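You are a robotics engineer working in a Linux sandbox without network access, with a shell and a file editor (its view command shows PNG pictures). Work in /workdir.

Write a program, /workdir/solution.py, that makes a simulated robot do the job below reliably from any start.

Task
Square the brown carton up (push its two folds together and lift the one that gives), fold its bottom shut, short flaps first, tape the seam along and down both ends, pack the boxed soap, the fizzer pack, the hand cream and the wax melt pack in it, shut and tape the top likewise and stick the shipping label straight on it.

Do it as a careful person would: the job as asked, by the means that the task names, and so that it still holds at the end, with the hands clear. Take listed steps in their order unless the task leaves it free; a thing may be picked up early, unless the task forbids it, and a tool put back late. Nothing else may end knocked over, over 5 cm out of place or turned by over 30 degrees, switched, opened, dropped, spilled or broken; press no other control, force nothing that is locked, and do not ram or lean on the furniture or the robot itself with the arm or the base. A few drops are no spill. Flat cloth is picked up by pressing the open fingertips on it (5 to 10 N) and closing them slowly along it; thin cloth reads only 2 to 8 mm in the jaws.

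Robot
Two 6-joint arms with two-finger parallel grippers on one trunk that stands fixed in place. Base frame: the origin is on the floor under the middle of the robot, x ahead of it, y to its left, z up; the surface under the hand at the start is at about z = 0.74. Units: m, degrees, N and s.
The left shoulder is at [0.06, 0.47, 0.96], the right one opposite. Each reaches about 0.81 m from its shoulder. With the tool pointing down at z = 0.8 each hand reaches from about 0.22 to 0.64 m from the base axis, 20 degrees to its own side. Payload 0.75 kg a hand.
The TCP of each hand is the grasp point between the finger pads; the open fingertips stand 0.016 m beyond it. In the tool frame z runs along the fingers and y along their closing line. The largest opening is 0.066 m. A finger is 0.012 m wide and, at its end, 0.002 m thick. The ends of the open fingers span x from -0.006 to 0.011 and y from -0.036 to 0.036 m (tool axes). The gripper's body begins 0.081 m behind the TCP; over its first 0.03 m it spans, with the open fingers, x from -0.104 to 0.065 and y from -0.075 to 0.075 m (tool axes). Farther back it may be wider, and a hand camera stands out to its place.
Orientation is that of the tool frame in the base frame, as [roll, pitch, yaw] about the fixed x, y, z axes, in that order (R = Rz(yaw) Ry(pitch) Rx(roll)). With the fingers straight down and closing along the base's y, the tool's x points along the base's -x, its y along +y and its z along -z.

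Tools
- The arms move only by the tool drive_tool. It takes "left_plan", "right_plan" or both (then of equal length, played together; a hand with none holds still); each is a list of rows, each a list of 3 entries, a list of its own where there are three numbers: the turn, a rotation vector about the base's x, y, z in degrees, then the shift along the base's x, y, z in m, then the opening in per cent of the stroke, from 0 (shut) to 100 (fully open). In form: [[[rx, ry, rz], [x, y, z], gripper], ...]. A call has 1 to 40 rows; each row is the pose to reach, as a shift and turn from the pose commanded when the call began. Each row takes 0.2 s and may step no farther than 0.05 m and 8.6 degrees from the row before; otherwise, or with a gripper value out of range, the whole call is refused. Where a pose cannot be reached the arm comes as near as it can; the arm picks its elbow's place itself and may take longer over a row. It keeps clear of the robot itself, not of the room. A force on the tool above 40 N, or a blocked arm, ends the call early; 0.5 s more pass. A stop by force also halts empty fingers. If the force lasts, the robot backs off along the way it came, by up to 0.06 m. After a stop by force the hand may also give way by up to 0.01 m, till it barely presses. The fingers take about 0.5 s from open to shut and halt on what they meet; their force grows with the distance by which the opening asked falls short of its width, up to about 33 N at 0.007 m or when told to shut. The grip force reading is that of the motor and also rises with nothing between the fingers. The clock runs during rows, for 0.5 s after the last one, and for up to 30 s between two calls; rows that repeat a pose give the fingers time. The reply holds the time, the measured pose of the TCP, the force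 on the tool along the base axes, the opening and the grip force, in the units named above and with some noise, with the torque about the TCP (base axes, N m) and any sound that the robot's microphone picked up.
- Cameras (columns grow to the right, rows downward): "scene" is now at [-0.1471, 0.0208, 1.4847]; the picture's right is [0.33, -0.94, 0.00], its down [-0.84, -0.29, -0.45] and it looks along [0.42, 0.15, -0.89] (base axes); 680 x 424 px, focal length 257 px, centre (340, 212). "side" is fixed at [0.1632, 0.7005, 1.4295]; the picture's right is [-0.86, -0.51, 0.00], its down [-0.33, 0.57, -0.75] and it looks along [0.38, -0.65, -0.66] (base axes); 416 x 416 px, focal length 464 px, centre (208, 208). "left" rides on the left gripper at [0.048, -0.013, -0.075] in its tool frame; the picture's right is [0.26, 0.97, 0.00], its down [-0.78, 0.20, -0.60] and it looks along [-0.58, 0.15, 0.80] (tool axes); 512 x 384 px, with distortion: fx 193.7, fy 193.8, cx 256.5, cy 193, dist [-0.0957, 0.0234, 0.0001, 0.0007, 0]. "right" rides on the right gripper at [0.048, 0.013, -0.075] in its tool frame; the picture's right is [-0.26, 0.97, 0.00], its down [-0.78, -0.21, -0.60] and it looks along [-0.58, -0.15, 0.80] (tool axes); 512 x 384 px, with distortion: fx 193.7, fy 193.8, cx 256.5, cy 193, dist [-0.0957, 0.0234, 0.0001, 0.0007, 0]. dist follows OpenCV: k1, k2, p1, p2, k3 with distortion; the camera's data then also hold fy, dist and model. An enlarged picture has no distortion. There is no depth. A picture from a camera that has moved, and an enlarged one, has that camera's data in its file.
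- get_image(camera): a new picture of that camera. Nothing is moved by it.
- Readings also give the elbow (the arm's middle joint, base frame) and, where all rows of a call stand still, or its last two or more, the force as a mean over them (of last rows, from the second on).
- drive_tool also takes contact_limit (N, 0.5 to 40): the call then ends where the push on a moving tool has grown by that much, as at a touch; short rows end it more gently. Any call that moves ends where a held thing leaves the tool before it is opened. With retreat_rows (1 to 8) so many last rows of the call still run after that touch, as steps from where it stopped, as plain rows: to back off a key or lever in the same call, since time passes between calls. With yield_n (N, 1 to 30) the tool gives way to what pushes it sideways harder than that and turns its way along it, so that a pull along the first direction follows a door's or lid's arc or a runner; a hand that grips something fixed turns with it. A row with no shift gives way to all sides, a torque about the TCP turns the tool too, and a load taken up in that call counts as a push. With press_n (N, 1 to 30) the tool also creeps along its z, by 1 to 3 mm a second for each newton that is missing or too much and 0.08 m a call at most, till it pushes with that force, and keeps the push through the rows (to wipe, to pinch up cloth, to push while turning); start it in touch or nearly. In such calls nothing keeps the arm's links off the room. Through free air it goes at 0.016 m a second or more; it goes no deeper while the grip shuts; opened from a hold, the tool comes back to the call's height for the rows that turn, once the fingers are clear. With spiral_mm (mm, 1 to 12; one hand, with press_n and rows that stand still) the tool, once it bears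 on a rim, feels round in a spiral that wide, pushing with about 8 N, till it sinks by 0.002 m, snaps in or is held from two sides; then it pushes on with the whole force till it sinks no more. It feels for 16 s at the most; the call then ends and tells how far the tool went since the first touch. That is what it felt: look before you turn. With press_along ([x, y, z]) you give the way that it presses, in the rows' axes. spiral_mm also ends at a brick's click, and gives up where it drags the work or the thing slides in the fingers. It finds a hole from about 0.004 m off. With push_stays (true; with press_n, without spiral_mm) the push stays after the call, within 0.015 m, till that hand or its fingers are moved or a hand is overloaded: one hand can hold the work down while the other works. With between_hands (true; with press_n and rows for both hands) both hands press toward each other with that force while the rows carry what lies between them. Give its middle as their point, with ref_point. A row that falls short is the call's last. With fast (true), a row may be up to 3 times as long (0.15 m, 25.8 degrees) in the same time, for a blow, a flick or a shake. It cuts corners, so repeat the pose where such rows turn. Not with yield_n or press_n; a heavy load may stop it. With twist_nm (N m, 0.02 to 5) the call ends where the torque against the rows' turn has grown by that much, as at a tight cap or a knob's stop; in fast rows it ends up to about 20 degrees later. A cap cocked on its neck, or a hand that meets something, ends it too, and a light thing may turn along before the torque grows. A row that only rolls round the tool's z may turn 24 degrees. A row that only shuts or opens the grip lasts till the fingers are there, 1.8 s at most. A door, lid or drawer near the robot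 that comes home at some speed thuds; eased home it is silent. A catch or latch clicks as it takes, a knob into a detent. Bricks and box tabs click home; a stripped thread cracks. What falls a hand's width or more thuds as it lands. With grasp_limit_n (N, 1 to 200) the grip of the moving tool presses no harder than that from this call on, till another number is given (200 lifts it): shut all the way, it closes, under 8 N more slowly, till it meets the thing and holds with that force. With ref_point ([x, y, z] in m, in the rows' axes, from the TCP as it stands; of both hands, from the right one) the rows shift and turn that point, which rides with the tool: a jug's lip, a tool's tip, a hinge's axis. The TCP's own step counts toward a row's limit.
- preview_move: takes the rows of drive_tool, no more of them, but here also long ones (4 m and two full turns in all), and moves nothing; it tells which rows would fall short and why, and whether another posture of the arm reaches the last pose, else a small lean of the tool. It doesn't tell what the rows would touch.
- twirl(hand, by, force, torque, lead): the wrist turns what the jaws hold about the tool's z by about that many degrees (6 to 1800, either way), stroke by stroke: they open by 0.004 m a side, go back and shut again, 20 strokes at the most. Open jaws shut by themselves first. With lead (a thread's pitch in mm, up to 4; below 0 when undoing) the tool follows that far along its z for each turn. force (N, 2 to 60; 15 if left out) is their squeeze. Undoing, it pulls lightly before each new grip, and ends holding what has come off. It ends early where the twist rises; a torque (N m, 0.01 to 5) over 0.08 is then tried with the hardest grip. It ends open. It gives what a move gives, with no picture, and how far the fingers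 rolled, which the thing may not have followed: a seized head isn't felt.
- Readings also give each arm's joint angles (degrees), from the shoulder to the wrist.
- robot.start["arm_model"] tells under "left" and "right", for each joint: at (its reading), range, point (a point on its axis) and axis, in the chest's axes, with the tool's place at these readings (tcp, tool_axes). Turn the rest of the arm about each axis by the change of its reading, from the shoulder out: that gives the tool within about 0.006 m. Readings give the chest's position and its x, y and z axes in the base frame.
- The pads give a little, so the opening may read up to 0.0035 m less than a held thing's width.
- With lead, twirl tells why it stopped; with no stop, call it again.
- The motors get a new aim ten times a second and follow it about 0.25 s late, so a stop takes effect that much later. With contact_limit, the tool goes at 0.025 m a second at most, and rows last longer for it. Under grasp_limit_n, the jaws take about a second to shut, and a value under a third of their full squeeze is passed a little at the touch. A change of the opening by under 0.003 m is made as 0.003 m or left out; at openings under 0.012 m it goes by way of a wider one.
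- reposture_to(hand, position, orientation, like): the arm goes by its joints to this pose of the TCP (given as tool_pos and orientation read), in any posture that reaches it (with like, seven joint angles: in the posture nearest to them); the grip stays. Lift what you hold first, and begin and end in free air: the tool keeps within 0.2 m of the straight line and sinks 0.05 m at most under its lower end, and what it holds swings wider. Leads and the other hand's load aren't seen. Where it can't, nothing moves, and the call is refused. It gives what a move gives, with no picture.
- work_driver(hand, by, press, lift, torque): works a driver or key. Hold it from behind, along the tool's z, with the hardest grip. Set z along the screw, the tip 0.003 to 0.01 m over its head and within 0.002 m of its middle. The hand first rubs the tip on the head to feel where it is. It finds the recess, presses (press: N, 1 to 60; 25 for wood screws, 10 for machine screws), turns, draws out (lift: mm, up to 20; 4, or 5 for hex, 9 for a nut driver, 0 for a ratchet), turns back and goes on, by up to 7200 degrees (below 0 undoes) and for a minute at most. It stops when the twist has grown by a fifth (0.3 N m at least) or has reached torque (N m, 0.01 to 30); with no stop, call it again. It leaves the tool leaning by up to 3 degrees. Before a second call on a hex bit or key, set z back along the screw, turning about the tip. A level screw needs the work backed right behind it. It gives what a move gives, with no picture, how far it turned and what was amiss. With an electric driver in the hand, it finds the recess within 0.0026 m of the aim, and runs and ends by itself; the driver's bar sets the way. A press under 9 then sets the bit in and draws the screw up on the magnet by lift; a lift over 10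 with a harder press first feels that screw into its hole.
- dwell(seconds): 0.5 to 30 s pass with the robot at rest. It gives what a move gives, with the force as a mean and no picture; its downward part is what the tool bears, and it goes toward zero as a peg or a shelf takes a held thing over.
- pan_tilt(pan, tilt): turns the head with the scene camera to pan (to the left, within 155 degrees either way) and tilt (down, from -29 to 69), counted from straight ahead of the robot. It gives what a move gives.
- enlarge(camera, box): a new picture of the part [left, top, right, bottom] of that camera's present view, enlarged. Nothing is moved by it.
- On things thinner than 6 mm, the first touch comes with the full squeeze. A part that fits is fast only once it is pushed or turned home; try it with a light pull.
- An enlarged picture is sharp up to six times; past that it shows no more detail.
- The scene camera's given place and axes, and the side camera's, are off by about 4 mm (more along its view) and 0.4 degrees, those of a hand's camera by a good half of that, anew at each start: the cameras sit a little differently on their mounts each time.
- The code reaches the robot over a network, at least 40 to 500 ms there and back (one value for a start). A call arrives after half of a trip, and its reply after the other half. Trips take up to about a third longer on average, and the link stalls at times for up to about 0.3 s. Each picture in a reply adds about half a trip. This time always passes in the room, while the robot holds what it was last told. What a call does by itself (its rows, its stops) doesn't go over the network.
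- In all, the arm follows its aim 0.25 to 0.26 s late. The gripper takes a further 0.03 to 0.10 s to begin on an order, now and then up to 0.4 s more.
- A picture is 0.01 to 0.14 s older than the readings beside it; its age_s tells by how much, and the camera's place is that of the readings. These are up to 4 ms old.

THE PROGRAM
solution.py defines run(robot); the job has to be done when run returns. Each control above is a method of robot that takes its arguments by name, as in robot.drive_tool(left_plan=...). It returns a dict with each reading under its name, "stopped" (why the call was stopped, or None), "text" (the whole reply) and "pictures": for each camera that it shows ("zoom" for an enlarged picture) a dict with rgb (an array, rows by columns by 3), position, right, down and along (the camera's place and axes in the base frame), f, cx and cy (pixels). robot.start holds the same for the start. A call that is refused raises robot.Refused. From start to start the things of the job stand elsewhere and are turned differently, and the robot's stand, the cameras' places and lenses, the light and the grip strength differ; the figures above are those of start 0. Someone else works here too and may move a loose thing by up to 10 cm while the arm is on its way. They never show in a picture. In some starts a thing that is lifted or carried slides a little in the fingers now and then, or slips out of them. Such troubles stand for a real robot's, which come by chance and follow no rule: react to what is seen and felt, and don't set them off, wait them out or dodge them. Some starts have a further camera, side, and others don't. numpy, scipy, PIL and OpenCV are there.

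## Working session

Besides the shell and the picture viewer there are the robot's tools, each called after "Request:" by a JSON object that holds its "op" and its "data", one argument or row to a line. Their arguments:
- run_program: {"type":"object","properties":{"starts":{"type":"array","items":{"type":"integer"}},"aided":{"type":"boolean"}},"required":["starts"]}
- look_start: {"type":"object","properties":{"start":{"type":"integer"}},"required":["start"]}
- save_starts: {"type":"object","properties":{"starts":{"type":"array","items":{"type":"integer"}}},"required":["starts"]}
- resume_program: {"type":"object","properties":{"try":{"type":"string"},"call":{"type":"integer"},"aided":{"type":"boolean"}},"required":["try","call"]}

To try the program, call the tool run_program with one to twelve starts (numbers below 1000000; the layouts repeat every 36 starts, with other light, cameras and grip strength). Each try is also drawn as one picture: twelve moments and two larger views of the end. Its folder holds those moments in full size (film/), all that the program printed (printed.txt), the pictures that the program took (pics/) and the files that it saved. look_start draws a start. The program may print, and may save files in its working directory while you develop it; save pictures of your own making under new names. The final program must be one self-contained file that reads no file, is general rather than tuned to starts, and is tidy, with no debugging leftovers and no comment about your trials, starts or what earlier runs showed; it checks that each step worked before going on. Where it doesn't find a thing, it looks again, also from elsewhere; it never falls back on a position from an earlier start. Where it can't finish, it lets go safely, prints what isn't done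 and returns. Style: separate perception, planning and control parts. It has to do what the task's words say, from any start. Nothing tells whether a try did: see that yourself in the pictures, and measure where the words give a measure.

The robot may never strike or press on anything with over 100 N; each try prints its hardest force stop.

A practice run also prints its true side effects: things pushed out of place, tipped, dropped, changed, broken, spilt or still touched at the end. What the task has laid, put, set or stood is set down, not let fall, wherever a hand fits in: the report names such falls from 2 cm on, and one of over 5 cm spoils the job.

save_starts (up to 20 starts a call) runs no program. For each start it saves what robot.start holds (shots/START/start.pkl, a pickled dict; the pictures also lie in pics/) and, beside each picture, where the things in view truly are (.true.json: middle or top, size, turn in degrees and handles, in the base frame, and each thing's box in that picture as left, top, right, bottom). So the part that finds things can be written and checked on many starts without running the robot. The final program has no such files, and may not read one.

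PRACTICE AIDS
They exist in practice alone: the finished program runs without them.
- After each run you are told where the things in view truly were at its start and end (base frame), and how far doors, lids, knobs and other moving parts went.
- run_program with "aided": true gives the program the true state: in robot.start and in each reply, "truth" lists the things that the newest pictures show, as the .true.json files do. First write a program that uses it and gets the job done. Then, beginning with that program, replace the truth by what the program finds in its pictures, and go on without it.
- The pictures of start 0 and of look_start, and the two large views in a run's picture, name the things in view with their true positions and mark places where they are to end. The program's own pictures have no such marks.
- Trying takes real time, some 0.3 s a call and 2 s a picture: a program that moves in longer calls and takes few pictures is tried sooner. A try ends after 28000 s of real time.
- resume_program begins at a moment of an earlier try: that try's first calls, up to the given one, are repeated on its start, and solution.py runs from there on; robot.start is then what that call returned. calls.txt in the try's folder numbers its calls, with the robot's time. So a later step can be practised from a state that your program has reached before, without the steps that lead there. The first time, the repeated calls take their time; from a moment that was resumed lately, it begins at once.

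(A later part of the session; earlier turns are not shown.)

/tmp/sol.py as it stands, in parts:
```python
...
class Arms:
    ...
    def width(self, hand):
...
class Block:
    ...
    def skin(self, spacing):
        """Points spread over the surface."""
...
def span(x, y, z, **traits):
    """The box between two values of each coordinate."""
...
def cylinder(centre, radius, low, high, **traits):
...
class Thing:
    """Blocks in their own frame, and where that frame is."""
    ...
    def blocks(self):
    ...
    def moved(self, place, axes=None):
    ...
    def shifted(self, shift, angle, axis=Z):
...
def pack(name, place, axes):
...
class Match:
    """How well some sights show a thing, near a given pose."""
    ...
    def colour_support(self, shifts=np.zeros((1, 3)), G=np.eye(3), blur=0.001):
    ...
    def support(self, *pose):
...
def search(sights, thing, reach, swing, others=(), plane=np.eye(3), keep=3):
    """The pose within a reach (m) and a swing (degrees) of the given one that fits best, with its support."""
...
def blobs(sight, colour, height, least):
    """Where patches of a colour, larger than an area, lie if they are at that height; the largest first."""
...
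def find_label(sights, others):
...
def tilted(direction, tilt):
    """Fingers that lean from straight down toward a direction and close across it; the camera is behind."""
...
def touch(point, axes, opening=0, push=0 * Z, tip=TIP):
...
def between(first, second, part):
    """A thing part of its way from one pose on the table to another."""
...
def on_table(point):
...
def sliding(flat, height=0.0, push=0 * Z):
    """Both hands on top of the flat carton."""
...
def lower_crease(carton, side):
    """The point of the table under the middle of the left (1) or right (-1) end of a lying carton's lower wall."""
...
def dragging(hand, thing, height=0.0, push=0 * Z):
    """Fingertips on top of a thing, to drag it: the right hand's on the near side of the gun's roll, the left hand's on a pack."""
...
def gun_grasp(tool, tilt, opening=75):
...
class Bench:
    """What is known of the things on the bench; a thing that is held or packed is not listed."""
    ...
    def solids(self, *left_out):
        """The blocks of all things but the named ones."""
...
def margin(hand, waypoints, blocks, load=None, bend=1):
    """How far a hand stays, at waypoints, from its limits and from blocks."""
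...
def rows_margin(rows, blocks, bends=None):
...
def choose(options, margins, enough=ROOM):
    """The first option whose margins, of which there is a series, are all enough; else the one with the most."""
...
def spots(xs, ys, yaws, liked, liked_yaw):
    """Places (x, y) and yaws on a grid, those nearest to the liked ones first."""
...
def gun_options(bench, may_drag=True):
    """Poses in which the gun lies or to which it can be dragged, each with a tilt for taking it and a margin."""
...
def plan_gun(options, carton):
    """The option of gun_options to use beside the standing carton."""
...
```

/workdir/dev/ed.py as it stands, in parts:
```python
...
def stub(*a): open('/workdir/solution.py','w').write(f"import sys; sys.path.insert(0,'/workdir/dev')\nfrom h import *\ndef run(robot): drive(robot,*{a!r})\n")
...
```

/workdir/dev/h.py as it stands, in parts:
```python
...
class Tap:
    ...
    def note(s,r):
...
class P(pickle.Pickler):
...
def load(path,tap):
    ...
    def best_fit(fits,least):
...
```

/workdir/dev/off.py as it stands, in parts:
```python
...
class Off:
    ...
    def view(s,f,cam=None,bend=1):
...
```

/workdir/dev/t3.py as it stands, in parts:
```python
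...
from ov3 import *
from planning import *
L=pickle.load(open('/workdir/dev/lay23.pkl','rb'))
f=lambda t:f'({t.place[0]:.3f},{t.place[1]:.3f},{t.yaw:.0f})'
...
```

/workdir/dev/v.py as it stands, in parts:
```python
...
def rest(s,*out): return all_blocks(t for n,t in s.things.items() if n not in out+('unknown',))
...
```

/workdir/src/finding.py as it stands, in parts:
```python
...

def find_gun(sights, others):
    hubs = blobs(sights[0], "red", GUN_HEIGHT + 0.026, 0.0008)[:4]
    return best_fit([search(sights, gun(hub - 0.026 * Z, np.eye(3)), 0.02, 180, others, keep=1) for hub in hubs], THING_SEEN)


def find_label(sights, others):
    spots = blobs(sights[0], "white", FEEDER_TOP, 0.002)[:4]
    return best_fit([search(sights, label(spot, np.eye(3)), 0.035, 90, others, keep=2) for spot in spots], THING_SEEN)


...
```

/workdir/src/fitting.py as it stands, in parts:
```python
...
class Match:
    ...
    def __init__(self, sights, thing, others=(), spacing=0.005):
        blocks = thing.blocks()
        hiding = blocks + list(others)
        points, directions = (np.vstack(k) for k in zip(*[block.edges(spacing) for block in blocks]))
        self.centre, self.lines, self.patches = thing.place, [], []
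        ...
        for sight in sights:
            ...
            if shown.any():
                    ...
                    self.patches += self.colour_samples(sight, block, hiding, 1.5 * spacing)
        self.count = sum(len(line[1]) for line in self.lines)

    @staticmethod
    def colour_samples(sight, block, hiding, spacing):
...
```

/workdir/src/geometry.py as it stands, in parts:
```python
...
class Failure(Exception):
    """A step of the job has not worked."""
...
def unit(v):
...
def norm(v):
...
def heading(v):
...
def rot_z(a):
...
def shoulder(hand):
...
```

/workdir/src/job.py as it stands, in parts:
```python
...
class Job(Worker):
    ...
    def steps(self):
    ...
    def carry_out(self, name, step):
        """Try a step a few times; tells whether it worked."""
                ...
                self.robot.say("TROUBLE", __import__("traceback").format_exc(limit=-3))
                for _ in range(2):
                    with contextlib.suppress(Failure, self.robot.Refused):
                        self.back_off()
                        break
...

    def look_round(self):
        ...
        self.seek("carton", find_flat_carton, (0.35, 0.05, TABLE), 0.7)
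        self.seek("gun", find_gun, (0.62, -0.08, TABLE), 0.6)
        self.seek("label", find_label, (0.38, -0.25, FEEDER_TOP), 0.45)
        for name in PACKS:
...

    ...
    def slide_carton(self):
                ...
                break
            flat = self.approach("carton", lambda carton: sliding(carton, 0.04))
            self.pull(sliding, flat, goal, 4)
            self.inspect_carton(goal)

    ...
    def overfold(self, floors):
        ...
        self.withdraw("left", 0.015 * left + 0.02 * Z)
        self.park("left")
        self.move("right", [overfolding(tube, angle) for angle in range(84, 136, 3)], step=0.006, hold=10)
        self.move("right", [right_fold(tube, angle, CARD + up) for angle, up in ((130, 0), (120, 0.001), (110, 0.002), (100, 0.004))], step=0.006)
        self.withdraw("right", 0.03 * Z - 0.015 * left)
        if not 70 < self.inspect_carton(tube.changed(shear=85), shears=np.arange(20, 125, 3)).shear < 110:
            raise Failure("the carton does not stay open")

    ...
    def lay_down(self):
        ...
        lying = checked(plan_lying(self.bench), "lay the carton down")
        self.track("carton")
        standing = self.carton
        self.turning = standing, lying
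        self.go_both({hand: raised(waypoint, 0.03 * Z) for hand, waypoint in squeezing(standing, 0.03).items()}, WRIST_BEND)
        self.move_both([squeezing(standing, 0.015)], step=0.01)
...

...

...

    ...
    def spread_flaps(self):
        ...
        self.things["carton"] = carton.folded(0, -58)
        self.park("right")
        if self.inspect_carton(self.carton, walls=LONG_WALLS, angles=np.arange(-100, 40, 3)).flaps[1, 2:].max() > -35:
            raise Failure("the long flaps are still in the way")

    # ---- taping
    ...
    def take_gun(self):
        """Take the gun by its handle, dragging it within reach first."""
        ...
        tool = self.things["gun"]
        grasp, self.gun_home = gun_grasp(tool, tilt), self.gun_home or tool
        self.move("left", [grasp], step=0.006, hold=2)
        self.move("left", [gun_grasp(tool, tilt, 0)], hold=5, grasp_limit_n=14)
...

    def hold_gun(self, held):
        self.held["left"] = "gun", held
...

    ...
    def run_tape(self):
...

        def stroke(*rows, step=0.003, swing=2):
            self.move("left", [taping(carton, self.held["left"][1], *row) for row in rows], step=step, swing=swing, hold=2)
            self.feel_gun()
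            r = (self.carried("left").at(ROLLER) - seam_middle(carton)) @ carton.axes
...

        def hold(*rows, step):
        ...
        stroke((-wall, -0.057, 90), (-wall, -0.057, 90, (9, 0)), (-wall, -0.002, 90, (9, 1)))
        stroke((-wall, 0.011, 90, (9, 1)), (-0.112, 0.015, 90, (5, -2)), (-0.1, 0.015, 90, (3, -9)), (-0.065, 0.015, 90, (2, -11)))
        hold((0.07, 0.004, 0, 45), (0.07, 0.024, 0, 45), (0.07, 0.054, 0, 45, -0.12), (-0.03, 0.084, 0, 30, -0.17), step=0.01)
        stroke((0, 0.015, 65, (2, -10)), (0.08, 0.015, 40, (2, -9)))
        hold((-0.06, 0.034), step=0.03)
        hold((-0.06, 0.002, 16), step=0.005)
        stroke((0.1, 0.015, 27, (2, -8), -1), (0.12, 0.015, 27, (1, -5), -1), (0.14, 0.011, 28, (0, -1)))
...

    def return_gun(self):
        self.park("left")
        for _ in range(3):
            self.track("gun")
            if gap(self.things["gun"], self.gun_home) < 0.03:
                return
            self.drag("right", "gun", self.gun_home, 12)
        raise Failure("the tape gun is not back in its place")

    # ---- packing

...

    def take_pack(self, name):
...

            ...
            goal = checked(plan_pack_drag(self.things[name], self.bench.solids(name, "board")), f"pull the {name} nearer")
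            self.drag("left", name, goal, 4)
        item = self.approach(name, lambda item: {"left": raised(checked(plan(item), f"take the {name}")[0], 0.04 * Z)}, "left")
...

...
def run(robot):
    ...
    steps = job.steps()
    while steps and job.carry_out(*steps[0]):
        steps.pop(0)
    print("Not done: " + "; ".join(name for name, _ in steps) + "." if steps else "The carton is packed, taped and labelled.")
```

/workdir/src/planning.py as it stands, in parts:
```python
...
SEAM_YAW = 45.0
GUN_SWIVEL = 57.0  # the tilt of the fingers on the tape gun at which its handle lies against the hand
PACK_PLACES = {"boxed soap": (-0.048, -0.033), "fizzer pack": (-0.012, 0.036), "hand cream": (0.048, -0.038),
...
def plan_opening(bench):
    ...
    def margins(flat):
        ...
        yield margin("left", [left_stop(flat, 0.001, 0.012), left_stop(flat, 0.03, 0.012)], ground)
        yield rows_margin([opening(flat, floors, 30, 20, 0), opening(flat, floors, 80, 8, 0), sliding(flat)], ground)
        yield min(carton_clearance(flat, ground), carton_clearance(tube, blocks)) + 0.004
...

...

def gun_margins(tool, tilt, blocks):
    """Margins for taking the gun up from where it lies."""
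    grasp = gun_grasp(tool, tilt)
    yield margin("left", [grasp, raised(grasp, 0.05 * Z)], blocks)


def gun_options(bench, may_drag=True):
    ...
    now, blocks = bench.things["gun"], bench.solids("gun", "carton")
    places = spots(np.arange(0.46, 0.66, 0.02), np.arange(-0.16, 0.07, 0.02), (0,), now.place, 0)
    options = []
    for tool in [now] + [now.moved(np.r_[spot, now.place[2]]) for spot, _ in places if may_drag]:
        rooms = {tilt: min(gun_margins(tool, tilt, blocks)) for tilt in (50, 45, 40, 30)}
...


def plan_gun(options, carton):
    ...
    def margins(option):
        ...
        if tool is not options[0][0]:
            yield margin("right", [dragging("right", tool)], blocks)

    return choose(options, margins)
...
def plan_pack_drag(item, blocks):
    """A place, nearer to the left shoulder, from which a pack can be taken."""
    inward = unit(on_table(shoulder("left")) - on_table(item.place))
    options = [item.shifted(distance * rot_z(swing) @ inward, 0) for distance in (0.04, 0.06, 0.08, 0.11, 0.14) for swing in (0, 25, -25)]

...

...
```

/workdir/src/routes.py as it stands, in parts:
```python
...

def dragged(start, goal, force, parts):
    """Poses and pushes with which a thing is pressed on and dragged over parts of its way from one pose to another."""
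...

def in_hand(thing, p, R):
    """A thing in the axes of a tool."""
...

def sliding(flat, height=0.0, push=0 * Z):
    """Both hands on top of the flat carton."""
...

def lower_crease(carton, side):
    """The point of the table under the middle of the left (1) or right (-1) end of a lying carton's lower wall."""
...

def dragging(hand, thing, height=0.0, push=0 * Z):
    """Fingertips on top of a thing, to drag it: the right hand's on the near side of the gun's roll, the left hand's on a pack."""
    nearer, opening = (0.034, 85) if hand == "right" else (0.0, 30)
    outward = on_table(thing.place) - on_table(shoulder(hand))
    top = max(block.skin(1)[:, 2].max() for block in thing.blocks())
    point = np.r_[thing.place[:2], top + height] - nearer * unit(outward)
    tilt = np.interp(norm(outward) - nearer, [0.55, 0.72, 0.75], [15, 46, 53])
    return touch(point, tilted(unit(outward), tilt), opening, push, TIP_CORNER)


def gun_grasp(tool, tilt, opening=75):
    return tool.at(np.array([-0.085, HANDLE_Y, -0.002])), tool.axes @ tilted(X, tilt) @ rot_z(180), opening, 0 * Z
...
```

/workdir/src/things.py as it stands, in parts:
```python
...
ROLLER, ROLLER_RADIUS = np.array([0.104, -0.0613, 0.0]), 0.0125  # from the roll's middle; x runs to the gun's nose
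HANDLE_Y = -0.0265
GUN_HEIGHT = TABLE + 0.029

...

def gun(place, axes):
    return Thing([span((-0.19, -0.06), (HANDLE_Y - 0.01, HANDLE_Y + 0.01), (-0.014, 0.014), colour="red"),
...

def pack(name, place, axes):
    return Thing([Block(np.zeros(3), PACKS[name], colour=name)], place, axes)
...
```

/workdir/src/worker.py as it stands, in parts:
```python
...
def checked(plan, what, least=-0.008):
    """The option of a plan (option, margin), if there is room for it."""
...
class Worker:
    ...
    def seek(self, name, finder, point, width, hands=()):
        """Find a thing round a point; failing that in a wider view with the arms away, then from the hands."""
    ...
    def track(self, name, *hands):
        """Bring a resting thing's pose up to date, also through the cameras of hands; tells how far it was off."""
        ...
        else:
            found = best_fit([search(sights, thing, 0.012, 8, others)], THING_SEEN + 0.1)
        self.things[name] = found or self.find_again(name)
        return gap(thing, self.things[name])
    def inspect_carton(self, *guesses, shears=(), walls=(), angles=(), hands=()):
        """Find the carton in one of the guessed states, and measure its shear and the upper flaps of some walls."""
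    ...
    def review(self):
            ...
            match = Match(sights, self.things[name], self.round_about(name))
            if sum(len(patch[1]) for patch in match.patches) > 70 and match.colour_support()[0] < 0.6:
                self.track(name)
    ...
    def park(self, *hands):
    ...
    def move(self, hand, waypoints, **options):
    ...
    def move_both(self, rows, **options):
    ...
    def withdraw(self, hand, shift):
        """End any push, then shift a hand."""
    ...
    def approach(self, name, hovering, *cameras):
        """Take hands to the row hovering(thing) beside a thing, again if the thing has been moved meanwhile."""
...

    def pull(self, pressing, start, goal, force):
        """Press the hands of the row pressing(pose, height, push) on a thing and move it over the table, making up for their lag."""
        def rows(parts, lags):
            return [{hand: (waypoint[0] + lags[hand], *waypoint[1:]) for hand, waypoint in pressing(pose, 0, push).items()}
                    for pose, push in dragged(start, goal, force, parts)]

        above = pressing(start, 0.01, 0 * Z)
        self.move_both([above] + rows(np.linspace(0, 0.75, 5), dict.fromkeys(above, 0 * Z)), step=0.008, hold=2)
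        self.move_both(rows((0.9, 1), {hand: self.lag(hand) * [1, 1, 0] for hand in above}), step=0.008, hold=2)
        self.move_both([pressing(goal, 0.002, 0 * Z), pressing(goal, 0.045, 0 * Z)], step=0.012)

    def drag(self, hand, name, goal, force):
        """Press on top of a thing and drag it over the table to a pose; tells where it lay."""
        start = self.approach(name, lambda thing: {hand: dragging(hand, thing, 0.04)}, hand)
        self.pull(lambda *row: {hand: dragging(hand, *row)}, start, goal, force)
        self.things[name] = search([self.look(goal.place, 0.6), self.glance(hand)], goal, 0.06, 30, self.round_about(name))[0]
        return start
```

Request:
{"op": "resume_program", "data": {
  "try": "080_start1",
  "call": 184,
  "aided": true
}}

```text
start 1: the program ran to its end; ended at 528 s after 16 calls; force stops 1, the hardest at 40 N; side effects: tape gun is still touched; picture: runs/081_start1/film.png
truly, at the start (base frame, m): brown carton middle [0.422, 0.118, 0.742], turned -104.0 degrees; boxed soap middle [0.525, 0.412, 0.763], turned -163.0 degrees; brown carton inside top [0.378, 0.129, 0.818], turned -104.0 degrees; fizzer pack middle [0.426, 0.382, 0.767], turned -163.0 degrees; hand cream middle [0.547, 0.333, 0.764], turned -163.0 degrees; wax melt pack middle [0.446, 0.305, 0.761], turned -163.0 degrees; shipping label middle [0.323, -0.207, 0.815], turned -94.0 degrees; brown carton back bottom flap middle [0.298, -0.006, 0.751], turned to 0.0 degrees (shut 90.0, open 0.0); brown carton back wall middle [0.385, -0.028, 0.751], turned to 178.0 degrees (shut 90.0, open 0.0); brown carton front bottom flap middle [0.335, 0.14, 0.742], turned to 0.0 degrees (shut 90.0, open 0.0); brown carton back top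 flap middle [0.471, -0.05, 0.751], turned to 0.0 degrees (shut 90.0, open 0.0); brown carton left bottom flap middle [0.348, 0.173, 0.748], turned to 0.0 degrees (shut 90.0, open 0.0); label feeder middle [0.349, -0.208, 0.777], turned -94.0 degrees; pink rosette middle [0.538, 0.524, 0.786], turned -90.0 degrees; brown carton left wall middle [0.43, 0.152, 0.748], turned to 2.0 degrees (shut 90.0, open 0.0); order board middle [0.487, 0.359, 0.744], turned -163.0 degrees
truly, at the end (base frame, m): brown carton middle [0.285, 0.112, 0.866], turned -135.0 degrees; boxed soap middle [0.528, 0.418, 0.763], turned -167.0 degrees; brown carton inside top [0.34, 0.058, 0.911], turned -135.0 degrees; fizzer pack middle [0.426, 0.394, 0.767], turned -167.0 degrees; hand cream middle [0.544, 0.338, 0.764], turned -167.0 degrees; wax melt pack middle [0.442, 0.316, 0.761], turned -167.0 degrees; shipping label middle [0.323, -0.206, 0.815], turned -94.0 degrees; red tape gun middle [0.662, -0.032, 0.769], turned -107.0 degrees; brown carton back top flap middle [0.389, 0.0, 0.778], turned to 1.4 degrees (shut 90.0, open 0.0); brown carton back wall middle [0.39, 0.0, 0.866], turned to 92.6 degrees (shut 90.0, open 0.0); carton leaflet middle [0.917, 0.12, 0.873], turned -91.0 degrees; brown carton left top flap middle [0.416, 0.135, 0.782], turned to 0.0 degrees (shut 90.0, open 0.0); brown carton left wall middle [0.416, 0.135, 0.866], turned to 87.4 degrees (shut 90.0, open 0.0); brown carton back bottom flap middle [0.368, 0.021, 0.94], turned to 53.1 degrees (shut 90.0, open 0.0); label feeder middle [0.349, -0.208, 0.777], turned -94.0 degrees; brown carton left bottom flap middle [0.388, 0.109, 0.912], turned to 91.6 degrees (shut 90.0, open 0.0)
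truly, parts that move: brown carton back bottom flap turns from 90 (shut) to 0 (open) degrees: 0 at the start, -7 to 90.3 on the way, 53.1 at the end; brown carton back wall turns from 90 (shut) to 0 (open) degrees: 178 at the start, 45 to 178 on the way, 92.6 at the end; brown carton front bottom flap turns from 90 (shut) to 0 (open) degrees: 0 at the start, 0 to 90.3 on the way, 53.1 at the end; brown carton back top flap turns from 90 (shut) to 0 (open) degrees: 0 at the start, -0.2 to 1.4 on the way, 1.4 at the end; brown carton left bottom flap turns from 90 (shut) to 0 (open) degrees: 0 at the start, 0 to 150.7 on the way, 91.6 at the end; brown carton left wall turns from 90 (shut) to 0 (open) degrees: 2 at the start, 2 to 135 on the way, 87.4 at the end; brown carton left top flap turns from 90 (shut) to 0 (open) degrees: 0 at the start, 0 to 0 on the way, 0 at the end; brown carton front top flap turns from 90 (shut) to 0 (open) degrees: 0 at the start, -0.1 to 1.6 on the way, -0.1 at the end
width 0.0277 24.8 [ 0.667 -0.079  0.769] y-103.0 t0
width 0.0273 (0.607,-0.029,0.769 y-82.8) [-0.005  0.012  0.   ] [ 0.614 -0.042  0.769] y-90.0 t0
width 0.0273 (0.667,-0.079,0.769 y-102.8) [ 0.009 -0.008 -0.   ] [ 0.66  -0.07   0.769] y-107.0 t0
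```

```bash
cd /workdir && dev/p <<'E'
# ---- things / finding
betw('things','def gun(place','def pack(','''HANDLE = [span((-0.19, -0.06), (HANDLE_Y - 0.01, HANDLE_Y + 0.01), (-0.014, 0.014), colour="red")]
ROLL = [cylinder((0, 0), 0.054, -0.024, 0.024, colour="tape"), cylinder((0, 0), 0.0375, -0.023, HUB_TOP, colour="red")]


def gun(place, axes):
    return Thing(HANDLE + ROLL + [cylinder(ROLLER, ROLLER_RADIUS, -0.025, 0.025)], place, axes)


''')
sub('things','HANDLE_Y = -0.0265\n','HANDLE_Y, HUB_TOP, KNOB_WIDTH = -0.0265, 0.0245, 0.028\n')
betw('finding','def find_gun(','def find_label(','''def fit_gun(sights, guess, others):
    """The gun whose roll is near that of the guess, wherever its handle points, with its support."""
    roll, _ = search(sights, Thing(ROLL, guess.place, guess.axes), 0.02, 0, others, keep=1)

    def handle_shown(axes):
        match = Match(sights, Thing(HANDLE, roll.place, axes), roll.blocks() + others, 0.012)
        return (match.colour_support()[0] - 0.2) * match.colour_count

    axes = max((rot_z(angle) @ guess.axes for angle in sorted(range(-180, 180, 5), key=abs)), key=handle_shown)
    return search(sights, gun(roll.place, axes), 0.006, 8, others, keep=1)


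def find_gun(sights, others):
    hubs = blobs(sights[0], "red", GUN_HEIGHT + HUB_TOP, 0.0008)[:4]
    return best_fit([fit_gun(sights, gun(hub - HUB_TOP * Z, np.eye(3)), others) for hub in hubs], THING_SEEN)


''')
sub('fitting','''        self.count = sum(len(line[1]) for line in self.lines)
''','''        self.count = sum(len(line[1]) for line in self.lines)
        self.colour_count = sum(len(patch[1]) for patch in self.patches if patch[3] > 0)
''')
sub('worker','if sum(len(patch[1]) for patch in match.patches) > 70 and','if match.colour_count > 40 and')
sub('worker','''            found = best_fit([search(sights, thing, 0.012, 8, others)], THING_SEEN + 0.1)
''','''            fit = fit_gun(sights, thing, others) if name == "gun" else search(sights, thing, 0.012, 8, others)
            found = best_fit([fit], THING_SEEN + 0.1)
''')
# ---- sliding
betw('routes','def sliding(','def lower_crease(','''def sliding(flat, height=0.0, push=0 * Z, spread=0.135):
    """Both hands on top of the flat carton, the right one that far from its middle."""
    middle, right = on_table(flat.place) + height * Z, -flat.axes[:, 0]
    return {"left": touch(middle - 0.135 * right + 0.008 * Z, tilted(right, 10), 0, push),
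            "right": touch(middle + spread * right + 0.01 * Z, tilted(-right, 25), 0, push)}


''')
sub('planning',', opening(flat, floors, 80, 8, 0), sliding(flat)], ground)',', opening(flat, floors, 80, 8, 0)], ground)')
sub('planning','def gun_margins(','''def plan_sliding(flat, goal, blocks):
    """How far from the flat carton's middle the right hand presses, to slide it to a goal."""
    return choose((0.135, 0.115, 0.095, 0.075, 0.055),
                  lambda spread: (rows_margin([sliding(pose, spread=spread)], blocks) for pose in (flat, goal)), 0.02)[0]


def plan_stance(tool, goal, blocks):
    """The bearing and tilt of the right hand's fingers on the gun's knob, for dragging it to a goal."""
    outward = heading(tool.place + goal.place - 2 * shoulder("right")) - between(tool, goal, 0.5).yaw

    def margins(stance):
        for pose in (tool, goal):
            yield margin("right", [at_knob(pose, stance, height, opening=75) for height in (0, 0.03)], blocks + pose.blocks()[-1:])

    return choose(((outward + swing, tilt) for tilt in (40, 30, 48, 54, 60) for swing in (0, -10, 10, -20, 20)), margins)


def gun_margins(''')
sub('job','''            flat = self.approach("carton", lambda carton: sliding(carton, 0.04))
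            self.pull(sliding, flat, goal, 4)
''','''            pressing = functools.partial(sliding, spread=plan_sliding(self.carton, goal, self.bench.solids("carton")))
            flat = self.approach("carton", lambda carton: pressing(carton, 0.04))
            self.pull(pressing, flat, goal, 4)
''')
# ---- knob
betw('routes','def dragging(','def gun_grasp(','''def at_knob(tool, stance, height=0.0, push=0 * Z, opening=0):
    """The right hand's fingertips at the knob on the gun's hub; stance is their bearing on the gun and their tilt."""
    bearing, tilt = stance
    return touch(tool.at((HUB_TOP + height) * Z), tilted(tool.axes @ rot_z(bearing) @ X, tilt), opening, push, TIP_CORNER)


''')
sub('routes','def in_hand(','''def dragging(hand, thing, height=0.0, push=0 * Z):
    """Fingertips on top of a thing, to drag it: the right hand's on the near side of the gun's roll, the left hand's on a pack."""
    nearer, opening = (0.034, 85) if hand == "right" else (0.0, 30)
    outward = on_table(thing.place) - on_table(shoulder(hand))
    top = max(block.skin(1)[:, 2].max() for block in thing.blocks())
    point = np.r_[thing.place[:2], top + height] - nearer * unit(outward)
    tilt = np.interp(norm(outward) - nearer, [0.55, 0.72, 0.78], [15, 46, 60])
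    return touch(point, tilted(unit(outward), tilt), opening, push, TIP_CORNER)


def in_hand(''')
betw('worker','    def pull(',None,'''    def pull(self, pressing, start, goal, force):
        """Press the hands of the row pressing(pose, height, push) on a thing and move it over the table, making up for their lag."""
        def rows(parts, lags):
            return [{hand: (waypoint[0] + lags[hand], *waypoint[1:]) for hand, waypoint in pressing(pose, 0, push).items()}
                    for pose, push in dragged(start, goal, force, parts)]

        hands = pressing(start, 0, 0 * Z)
        self.move_both(rows(np.linspace(0, 0.75, 5), dict.fromkeys(hands, 0 * Z)), step=0.008, swing=3, hold=2)
        self.move_both(rows((0.9, 1), {hand: self.lag(hand) * [1, 1, 0] for hand in hands}), step=0.008, swing=3, hold=2)

    def drag(self, name, pressing, goal, force, *cameras):
        """Press on top of a thing with the row pressing(pose, height, push) and drag it to a goal."""
        start = self.approach(name, lambda thing: pressing(thing, 0.04, 0 * Z), *cameras)
        self.move_both([pressing(start, 0.01, 0 * Z)], step=0.01, hold=0)
        self.pull(pressing, start, goal, force)
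        self.move_both([pressing(goal, 0.002, 0 * Z), pressing(goal, 0.045, 0 * Z)], step=0.012)
        self.things[name] = goal
        self.track(name, *cameras)

    def draw_nearer(self, hand, name, goal, force):
        self.drag(name, lambda *row: {hand: dragging(hand, *row)}, goal, force, hand)
''')
sub('job','''            pressing = functools.partial(sliding, spread=plan_sliding(self.carton, goal, self.bench.solids("carton")))
            flat = self.approach("carton", lambda carton: pressing(carton, 0.04))
            self.pull(pressing, flat, goal, 4)
            self.inspect_carton(goal)
''','''            spread = plan_sliding(self.carton, goal, self.bench.solids("carton"))
            self.drag("carton", functools.partial(sliding, spread=spread), goal, 4)
''')
sub('job','self.drag("left", name, goal, 4)','self.draw_nearer("left", name, goal, 4)')
sub('job','''                self.park("left")
                start = self.drag("right", "gun", checked(plan_gun(gun_options(self.bench), self.carton), "take the tape gun")[0], 12)
                self.gun_home = self.gun_home or start
                self.park("right")
                continue
''','''                self.shift_gun(checked(plan_gun(gun_options(self.bench), self.carton), "take the tape gun")[0])
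                continue
''')
sub('job','''        grasp, self.gun_home = gun_grasp(tool, tilt), self.gun_home or tool
''','''        grasp = gun_grasp(tool, tilt)
''')
sub('job','''    def hold_gun(''','''    def shift_gun(self, goal):
        """Pinch the knob on the gun's hub with the right hand, and drag the gun to a goal."""
        def plan(tool):
            return plan_stance(tool, goal, self.bench.solids("gun"))

        self.park("left")
        if plan(self.things["gun"])[1] < -0.008:
            self.draw_nearer("right", "gun", nearer("right", self.things["gun"], 0.04), 12)
        stance = checked(plan(self.things["gun"]), "drag the tape gun")
        tool = self.approach("gun", lambda tool: {"right": at_knob(tool, stance, 0.03, opening=75)}, "right")
        self.move("right", [at_knob(tool, stance, 0.008, opening=75), at_knob(tool, stance, 0, -4 * Z, 75)], step=0.005, hold=2)
        self.move("right", [at_knob(tool, stance, 0, -3 * Z)], hold=5, grasp_limit_n=30)
        if abs(self.arms.width("right") - KNOB_WIDTH) > 0.005:
            raise Failure("the tape gun's knob is not between the fingers")
        self.pull(lambda pose, *row: {"right": at_knob(pose, stance, *row)}, tool, goal, 3)
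        self.move("right", [(self.arms.pose("right")[0], None, None, 0 * Z), (None, None, 75)], hold=3)
        self.withdraw("right", 0.04 * Z)
        self.things["gun"] = goal
        self.track("gun", "right")
        self.park("right")

    def hold_gun(''')
betw('job','    def return_gun(','    # ---- packing','''    def return_gun(self):
        self.track("gun")
        for _ in range(2):
            home = within_drag(self.gun_home)
            if gap(self.things["gun"], home) > 0.025:
                self.shift_gun(home)
        if gap(self.things["gun"], self.gun_home) > 0.06:
            raise Failure("the tape gun is not back in its place")

''')
sub('job','''        self.seek("gun", find_gun, (0.62, -0.08, TABLE), 0.6)
''','''        self.gun_home = self.seek("gun", find_gun, (0.62, -0.08, TABLE), 0.6)
''')
sub('job','''        for _ in range(2):
            home = within_drag(self.gun_home)
''','''        home = nearer("right", self.gun_home, max(0, norm(on_table(self.gun_home.place) - on_table(shoulder("right"))) - KNOB_REACH))
        for _ in range(2):
''')
sub('planning','GUN_SWIVEL = 57.0','KNOB_REACH = 0.77  # of the right hand, along the table from its shoulder\nGUN_SWIVEL = 57.0')
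sub('routes','def dragged(','''def nearer(hand, thing, distance, swing=0.0):
    """A thing shifted toward the shoulder of a hand, or at an angle to that."""
    return thing.shifted(distance * rot_z(swing) @ unit(on_table(shoulder(hand)) - on_table(thing.place)), 0)


def dragged(''')
sub('routes','''    nearer, opening = (0.034, 85) if hand == "right" else (0.0, 30)''','''    short, opening = (0.034, 85) if hand == "right" else (0.0, 30)''')
sub('routes','- nearer * unit(outward)','- short * unit(outward)')
sub('routes','norm(outward) - nearer,','norm(outward) - short,')
sub('planning','''    inward = unit(on_table(shoulder("left")) - on_table(item.place))
    options = [item.shifted(distance * rot_z(swing) @ inward, 0) for''','''    options = [nearer("left", item, distance, swing) for''')
sub('planning','''    places = spots(np.arange(0.46, 0.66, 0.02), np.arange(-0.16, 0.07, 0.02), (0,), now.place, 0)
''','''    places = spots(np.arange(0.48, 0.67, 0.025), np.arange(-0.17, 0.07, 0.025), (0, 12, 24), now.place, 0)
''')
sub('planning','[now.moved(np.r_[spot, now.place[2]]) for spot, _ in places if may_drag]','[now.moved(np.r_[spot, now.place[2]], rot_z(angle) @ now.axes) for spot, angle in places if may_drag]')
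sub('planning','''            yield margin("right", [dragging("right", tool)], blocks)
''','''            yield margin("right", [at_knob(tool, (heading(tool.place - shoulder("right")) - tool.yaw, 48), opening=75)], blocks)
''')
# ---- taping corner
sub('job','''        stroke((-wall, 0.011, 90, (9, 1)), (-0.112, 0.015, 90, (5, -2)), (-0.1, 0.015, 90, (3, -9)), (-0.065, 0.015, 90, (2, -11)))
''','''        for up in np.arange(0.013, 0.03, 0.004):
            if stroke((-wall, up, 90, (9, 1)))[2] > 0.009:
                if stroke((-0.112, up + 0.002, 90, (5, -1)), (-0.1, 0.015, 90, (3, -8)), (-0.085, 0.015, 90, (2, -11)))[0] > -0.096:
                    break
        else:
            raise Failure("the tape gun's roller does not get over the carton's edge")
        stroke((-0.065, 0.015, 90, (2, -11)))
''')
sub('job','''        hold((-0.06, 0.034), step=0.03)
''','''        self.track("carton")
        carton = self.carton
        hold((-0.06, 0.034), step=0.03)
''')
sub('job','''        def stroke(*rows, step=0.003, swing=2):
''','''        def stroke(*rows, step=0.003, swing=2):
            """Tells where the roller has got to, from the seam's middle."""
''')
sub('job','''        self.park("right")
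        self.take_gun()
''','''        self.park("right")
        if not self.held["left"]:
            self.take_gun()
''')
sub('job','''    while steps and job.carry_out(*steps[0]):
        steps.pop(0)
    print("Not done: " + "; ".join(name for name, _ in steps) + "." if steps else "The carton is packed, taped and labelled.")
''','''    undone = [name for name, _ in steps]
    for name, step in steps:
        if job.carry_out(name, step):
            undone.remove(name)
        elif step != job.return_gun:
            break
    print("Not done: " + "; ".join(undone) + "." if undone else "The carton is packed, taped and labelled.")
''')
note('run 081: right hand pinching the gun KNOB (w 27.7) controls yaw; gun displacement is not reported as a side effect. 3 full starts = 21 min')
E
sed -i 's/s+=f.| gun {f(o\["gun"\])}>{f(g\[0\])} t{g\[1\]} {m\*1000:.0f} .;/s+=f"| gun {f(o['"'"'gun'"'"'])}>{f(g[0])} t{g[1]} {m*1000:.0f} k{plan_stance(o['"'"'gun'"'"'],g[0],b.solids('"'"'gun'"'"'))[1]*1000:.0f} ";/' dev/t3.py
dev/p <<'E'
import time
for r,ns in(('080_start1',[(45,),(194,195),(199,200),(221,222),(252,)]),):
    for n in ns:
        S=[sg(r,k) for k in n]; S.sort(key=lambda s:s.view.camera!='scene'); t=time.time()
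        o=rest(S[0],'gun'); g=S[0].things.get('gun')
        if g is None or n==(252,): print(n,fmt(find_gun(S,o)),round(time.time()-t,1))
        else: f=fit_gun(S,g if n[0]!=199 else g.moved((.59,0,.769)),o); print(n,fmt(f[0]),round(f[1],2),round(time.time()-t,1))
E
python dev/t3.py 0 1 9 10 11 13 21 22
```

```text
(45,) (0.667,-0.078,0.769 y-102.8) 1.2
(194, 195) (0.667,-0.079,0.769 y-102.8) 0.85 1.1
(199, 200) (0.581,-0.004,0.769 y-148.3) 0.85 1.1
(221, 222) (0.548,0.020,0.769 y-166.3) 0.83 1.1
(252,) (0.527,0.006,0.769 y-163.9) 1.1
 0 open (0.330,0.050,97) 8 | W (0.335,0.015,45) 13 | gun (0.692,-0.052,-93)>(0.605,0.005,-69) t30 13 k-2 | L (0.350,0.090,100) 15 | W2 (0.335,0.060,45) 11 (0.630,-0.020,-57) 11 21s
 1 open (0.330,0.095,90) 0 | W (0.335,0.060,45) 13 | gun (0.668,-0.079,-103)>(0.605,0.005,-79) t45 13 k12 | L (0.350,0.105,100) 14 | W2 (0.335,0.060,45) 18 (0.605,0.005,-79) 19 9s
 9 open (0.336,0.110,83) 19 | W (0.351,0.045,45) 14 | gun (0.707,-0.038,-85)>(0.580,0.030,-85) t45 14 k-16 | L (0.336,0.075,70) 15 | W2 (0.351,0.060,45) 20 (0.580,0.030,-85) 20 8s
10 open (0.342,-0.040,76) 14 | W (0.357,0.000,45) 9 | gun (0.669,-0.177,-90)>(0.605,0.005,-66) t45 9 k7 | L (0.342,0.000,70) 15 | W2 (0.357,0.000,45) 11 (0.605,0.005,-66) 11 24s
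11 open (0.330,0.020,76) 14 | W (0.335,0.060,45) 10 | gun (0.638,-0.197,-102)>(0.580,0.030,-78) t30 10 k13 | L (0.380,0.045,100) 12 | W2 (0.335,0.045,45) 14 (0.580,0.030,-78) 14 18s
13 open (0.330,0.110,83) 16 | W (0.335,0.060,45) 12 | gun (0.602,-0.022,-93)>(0.605,-0.020,-81) t45 12 k13 | L (0.335,0.075,70) 15 | W2 (0.335,0.060,45) 12 (0.605,-0.020,-81) 12 7s
21 open (0.330,0.140,90) 14 | W (0.335,0.060,45) 13 | gun (0.609,-0.048,-105)>(0.605,0.005,-81) t45 13 k13 | L (0.380,0.135,100) 14 | W2 (0.335,0.060,45) 17 (0.605,0.005,-81) 17 7s
22 open (0.330,-0.025,97) 2 | W (0.335,0.015,45) 10 | gun (0.555,-0.205,-87)>(0.630,-0.020,-63) t30 10 k12 | L (0.380,-0.060,100) 8 | W2 (0.335,0.045,45) 10 (0.630,-0.020,-51) 10 28s
```

```bash
cd /workdir && dev/p <<'E'
L=pickle.load(open('dev/lay23.pkl','rb'))
for k,goal in((9,(.58,.03,-85)),(0,(.605,.005,-69))):
    o=dict(L[k]); o.pop('clutter'); b=Bench(o,o.pop('edge')); t=gun(o['gun'].place,o['gun'].axes); g=t.moved((*goal[:2],.769),rot_z(goal[2]))
    out=heading(t.place + g.place - 2 * shoulder("right")) - between(t, g, 0.5).yaw
    for tilt in (48,54,60):
      print(k,tilt,[[round(1000*margin('right',[at_knob(p,(out+sw,tilt),0,opening=75)],B)) for p,B in((t,[]),(t,t.blocks()[-1:]),(t,b.solids('gun','carton')),(g,b.solids('gun','carton')))] for sw in(0,-10,10)])
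E
```

```text
9 48 [[-72, -72, -72, 14], [-72, -72, -72, 10], [-77, -77, -77, 14]]
9 54 [[-57, -57, -57, -3], [-57, -57, -57, 14], [-64, -64, -64, -3]]
9 60 [[-16, -16, -16, -11], [-16, -16, -16, 11], [-52, -52, -52, -13]]
0 48 [[-53, -53, -53, 12], [-60, -60, -60, 13], [-51, -51, -51, 8]]
0 54 [[-5, -5, -5, 2], [-15, -15, -15, -5], [-3, -3, -3, 12]]
0 60 [[0, 0, 0, -5], [-7, -7, -7, -19], [-8, -8, -8, 13]]
```

```bash
cd /workdir && dev/p <<'E'
sub('planning','KNOB_REACH = 0.77','KNOB_REACH = 0.745')
sub('planning','(40, 30, 48, 54, 60)','(40, 30, 47, 53)')
sub('routes','[0.55, 0.72, 0.78], [15, 46, 60]','[0.55, 0.72, 0.75], [15, 46, 53]')
sub('job','''        if plan(self.things["gun"])[1] < -0.008:
''','''        if beyond_knob_reach(self.things["gun"]):
''')
sub('job','max(0, norm(on_table(self.gun_home.place) - on_table(shoulder("right"))) - KNOB_REACH))','beyond_knob_reach(self.gun_home))')
sub('job','nearer("right", self.things["gun"], 0.04), 12)','nearer("right", self.things["gun"], 0.02 + beyond_knob_reach(self.things["gun"])), 12)')
sub('planning','def plan_stance(','''def beyond_knob_reach(tool):
    return max(0, norm(on_table(tool.place) - on_table(shoulder("right"))) - KNOB_REACH)


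def plan_stance(''')
stub(None,0,99)
E
```

```text
(no output)
```

Request:
{"op": "run_program", "data": {
  "starts": [0,1,9],
  "aided": true
}}

```text
start 0: the program ran to its end; ended at 699 s after 299 calls; force stops 0; side effects: order carton right bottom is still touched; picture: runs/082_start0/film.png
truly, at the start (base frame, m): brown carton middle [0.364, 0.083, 0.742], turned -95.0 degrees; boxed soap middle [0.486, 0.356, 0.763], turned -94.0 degrees; brown carton inside top [0.319, 0.087, 0.818], turned -95.0 degrees; fizzer pack middle [0.479, 0.253, 0.767], turned -94.0 degrees; hand cream middle [0.568, 0.349, 0.764], turned -94.0 degrees; wax melt pack middle [0.559, 0.244, 0.761], turned -94.0 degrees; shipping label middle [0.32, -0.256, 0.815], turned -100.0 degrees; brown carton back wall middle [0.352, -0.066, 0.751], turned to 178.0 degrees (shut 90.0, open 0.0); brown carton back bottom flap middle [0.263, -0.059, 0.751], turned to 0.0 degrees (shut 90.0, open 0.0); brown carton back top flap middle [0.44, -0.073, 0.751], turned to 0.0 degrees (shut 90.0, open 0.0); label feeder middle [0.345, -0.26, 0.777], turned -100.0 degrees; brown carton front bottom flap middle [0.275, 0.09, 0.742], turned to 0.0 degrees (shut 90.0, open 0.0); brown carton left wall middle [0.366, 0.118, 0.748], turned to 2.0 degrees (shut 90.0, open 0.0); brown carton front top flap middle [0.452, 0.076, 0.742], turned to 0.0 degrees (shut 90.0, open 0.0); brown carton left bottom flap middle [0.282, 0.125, 0.748], turned to 0.0 degrees (shut 90.0, open 0.0); brown carton left top flap middle [0.451, 0.112, 0.748], turned to 0.0 degrees (shut 90.0, open 0.0)
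truly, at the end (base frame, m): brown carton middle [0.269, 0.08, 0.804], turned -105.0 degrees; boxed soap middle [0.489, 0.373, 0.763], turned -95.0 degrees; brown carton inside top [0.26, 0.082, 0.892], turned -105.0 degrees; fizzer pack middle [0.486, 0.284, 0.767], turned -94.0 degrees; hand cream middle [0.571, 0.364, 0.764], turned -95.0 degrees; wax melt pack middle [0.559, 0.259, 0.761], turned -95.0 degrees; shipping label middle [0.319, -0.257, 0.815], turned -99.0 degrees; pink rosette middle [0.538, 0.474, 0.786], turned -90.0 degrees; hat box price card middle [0.612, 0.47, 0.783], turned -90.0 degrees; green foam riser middle [0.618, 0.577, 0.777], turned -90.0 degrees; greeting card pick middle [0.678, 0.472, 0.805], turned -90.0 degrees
truly, parts that move: brown carton back wall turns from 90 (shut) to 0 (open) degrees: 178 at the start, 45 to 178 on the way, 109.1 at the end; brown carton back bottom flap turns from 90 (shut) to 0 (open) degrees: 0 at the start, -7 to 89.6 on the way, 40.8 at the end; brown carton back top flap turns from 90 (shut) to 0 (open) degrees: 0 at the start, -1.3 to 0.6 on the way, -1 at the end; brown carton front bottom flap turns from 90 (shut) to 0 (open) degrees: 0 at the start, -11.5 to 10.7 on the way, 5.4 at the end; brown carton left wall turns from 90 (shut) to 0 (open) degrees: 2 at the start, 2 to 135 on the way, 70.9 at the end; brown carton front top flap turns from 90 (shut) to 0 (open) degrees: 0 at the start, -28.4 to 0.4 on the way, -9.4 at the end; brown carton left bottom flap turns from 90 (shut) to 0 (open) degrees: 0 at the start, -1.4 to 0 on the way, -1.2 at the end; brown carton left top flap turns from 90 (shut) to 0 (open) degrees: 0 at the start, -1.4 to 2.6 on the way, -1.2 at the end
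Trying to square the carton up: the fold did not give.
Trying to square the carton up: the fold did not give.
Trying to stand it bottom up: a move ended early: out of reach.
Trying to stand it bottom up: the carton does not stay in its place.
Trying to stand it bottom up: the carton still lies on its side.
Trying to stand it bottom up: the carton still lies on its side.
FAILED 2 stand it bottom up call 299

start 1: the program ran to its end; ended at 1386 s after 493 calls; force stops 0; side effects: none; picture: runs/082_start1/film.png
truly, at the start (base frame, m): brown carton middle [0.422, 0.118, 0.742], turned -104.0 degrees; boxed soap middle [0.525, 0.412, 0.763], turned -163.0 degrees; brown carton inside top [0.378, 0.129, 0.818], turned -104.0 degrees; fizzer pack middle [0.426, 0.382, 0.767], turned -163.0 degrees; hand cream middle [0.547, 0.333, 0.764], turned -163.0 degrees; wax melt pack middle [0.446, 0.305, 0.761], turned -163.0 degrees; shipping label middle [0.323, -0.207, 0.815], turned -94.0 degrees; brown carton back bottom flap middle [0.298, -0.006, 0.751], turned to 0.0 degrees (shut 90.0, open 0.0); brown carton back wall middle [0.385, -0.028, 0.751], turned to 178.0 degrees (shut 90.0, open 0.0); brown carton front bottom flap middle [0.335, 0.14, 0.742], turned to 0.0 degrees (shut 90.0, open 0.0); brown carton back top flap middle [0.471, -0.05, 0.751], turned to 0.0 degrees (shut 90.0, open 0.0); brown carton left bottom flap middle [0.348, 0.173, 0.748], turned to 0.0 degrees (shut 90.0, open 0.0); label feeder middle [0.349, -0.208, 0.777], turned -94.0 degrees; pink rosette middle [0.538, 0.524, 0.786], turned -90.0 degrees; brown carton left wall middle [0.43, 0.152, 0.748], turned to 2.0 degrees (shut 90.0, open 0.0); order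 board middle [0.487, 0.359, 0.744], turned -163.0 degrees
truly, at the end (base frame, m): brown carton middle [0.387, 0.005, 0.792], turned -135.0 degrees; boxed soap middle [0.322, 0.005, 0.762], turned 47.0 degrees; brown carton inside top [0.334, 0.06, 0.748], turned -135.0 degrees; fizzer pack middle [0.293, 0.083, 0.765], turned 43.0 degrees; hand cream middle [0.395, 0.063, 0.763], turned -139.0 degrees; wax melt pack middle [0.358, 0.132, 0.76], turned -135.0 degrees; shipping label middle [0.361, 0.034, 0.845], turned -46.0 degrees; pink rosette middle [0.538, 0.524, 0.786], turned -90.0 degrees; hat box price card middle [0.612, 0.52, 0.783], turned -90.0 degrees; greeting card pick middle [0.678, 0.522, 0.805], turned -90.0 degrees; green foam riser middle [0.618, 0.627, 0.777], turned -90.0 degrees; order board middle [0.484, 0.368, 0.744], turned -168.0 degrees
truly, parts that move: brown carton back bottom flap turns from 90 (shut) to 0 (open) degrees: 0 at the start, -6.8 to 90.4 on the way, 90 at the end; brown carton back wall turns from 90 (shut) to 0 (open) degrees: 178 at the start, 45 to 178 on the way, 88.5 at the end; brown carton front bottom flap turns from 90 (shut) to 0 (open) degrees: 0 at the start, 0 to 90.4 on the way, 90 at the end; brown carton back top flap turns from 90 (shut) to 0 (open) degrees: 0 at the start, -97.6 to 90.3 on the way, 90.3 at the end; brown carton left bottom flap turns from 90 (shut) to 0 (open) degrees: 0 at the start, 0 to 149.4 on the way, 89.7 at the end; brown carton left wall turns from 90 (shut) to 0 (open) degrees: 2 at the start, 2 to 135 on the way, 91.5 at the end; brown carton left top flap turns from 90 (shut) to 0 (open) degrees: 0 at the start, 0 to 141.2 on the way, 90 at the end; brown carton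 front top flap turns from 90 (shut) to 0 (open) degrees: 0 at the start, -113.8 to 90.3 on the way, 90.3 at the end
done 493

start 9: the program ran to its end; ended at 622 s after 231 calls; force stops 0; side effects: none; picture: runs/082_start9/film.png
truly, at the start (base frame, m): brown carton middle [0.416, 0.23, 0.742], turned -79.0 degrees; boxed soap middle [0.674, 0.38, 0.763], turned -98.0 degrees; brown carton inside top [0.372, 0.222, 0.818], turned -79.0 degrees; fizzer pack middle [0.66, 0.277, 0.767], turned -98.0 degrees; hand cream middle [0.755, 0.367, 0.764], turned -98.0 degrees; wax melt pack middle [0.739, 0.263, 0.761], turned -98.0 degrees; shipping label middle [0.42, -0.164, 0.815], turned -83.0 degrees; brown carton back bottom flap middle [0.356, 0.067, 0.751], turned to 0.0 degrees (shut 90.0, open 0.0); brown carton back wall middle [0.444, 0.083, 0.751], turned to 178.0 degrees (shut 90.0, open 0.0); brown carton front bottom flap middle [0.328, 0.214, 0.742], turned to 0.0 degrees (shut 90.0, open 0.0); brown carton left bottom flap middle [0.326, 0.249, 0.748], turned to 0.0 degrees (shut 90.0, open 0.0); label feeder middle [0.446, -0.161, 0.777], turned -83.0 degrees; brown carton back top flap middle [0.531, 0.1, 0.751], turned to 0.0 degrees (shut 90.0, open 0.0); brown carton left wall middle [0.409, 0.265, 0.748], turned to 2.0 degrees (shut 90.0, open 0.0); brown carton left top flap middle [0.492, 0.281, 0.748], turned to 0.0 degrees (shut 90.0, open 0.0); brown carton front top flap middle [0.503, 0.247, 0.742], turned to 0.0 degrees (shut 90.0, open 0.0)
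truly, at the end (base frame, m): brown carton middle [0.325, 0.093, 0.866], turned -136.0 degrees; boxed soap middle [0.674, 0.38, 0.763], turned -98.0 degrees; brown carton inside top [0.378, 0.038, 0.911], turned -136.0 degrees; fizzer pack middle [0.66, 0.277, 0.767], turned -98.0 degrees; hand cream middle [0.755, 0.367, 0.764], turned -98.0 degrees; wax melt pack middle [0.739, 0.263, 0.761], turned -98.0 degrees; shipping label middle [0.42, -0.164, 0.815], turned -83.0 degrees; pink rosette middle [0.588, 0.574, 0.786], turned -90.0 degrees; hat box price card middle [0.662, 0.57, 0.783], turned -90.0 degrees
truly, parts that move: brown carton back bottom flap turns from 90 (shut) to 0 (open) degrees: 0 at the start, -7.3 to 90.3 on the way, 53.1 at the end; brown carton back wall turns from 90 (shut) to 0 (open) degrees: 178 at the start, 45 to 178 on the way, 90.6 at the end; brown carton front bottom flap turns from 90 (shut) to 0 (open) degrees: 0 at the start, 0 to 90.3 on the way, 53.1 at the end; brown carton left bottom flap turns from 90 (shut) to 0 (open) degrees: 0 at the start, 0 to 147 on the way, 89.3 at the end; brown carton back top flap turns from 90 (shut) to 0 (open) degrees: 0 at the start, 0 to 3.5 on the way, 1 at the end; brown carton left wall turns from 90 (shut) to 0 (open) degrees: 2 at the start, 2 to 135 on the way, 89.4 at the end; brown carton left top flap turns from 90 (shut) to 0 (open) degrees: 0 at the start, 0 to 0 on the way, 0 at the end; brown carton front top flap turns from 90 (shut) to 0 (open) degrees: 0 at the start, -2.3 to 0.8 on the way, 0.5 at the end
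Trying to tape the bottom: there is no room to drag the tape gun.
Trying to tape the bottom: there is no room to drag the tape gun.
Trying to tape the bottom: there is no room to drag the tape gun.
Trying to tape the bottom: there is no room to drag the tape gun.
FAILED 4 tape the bottom call 231
```

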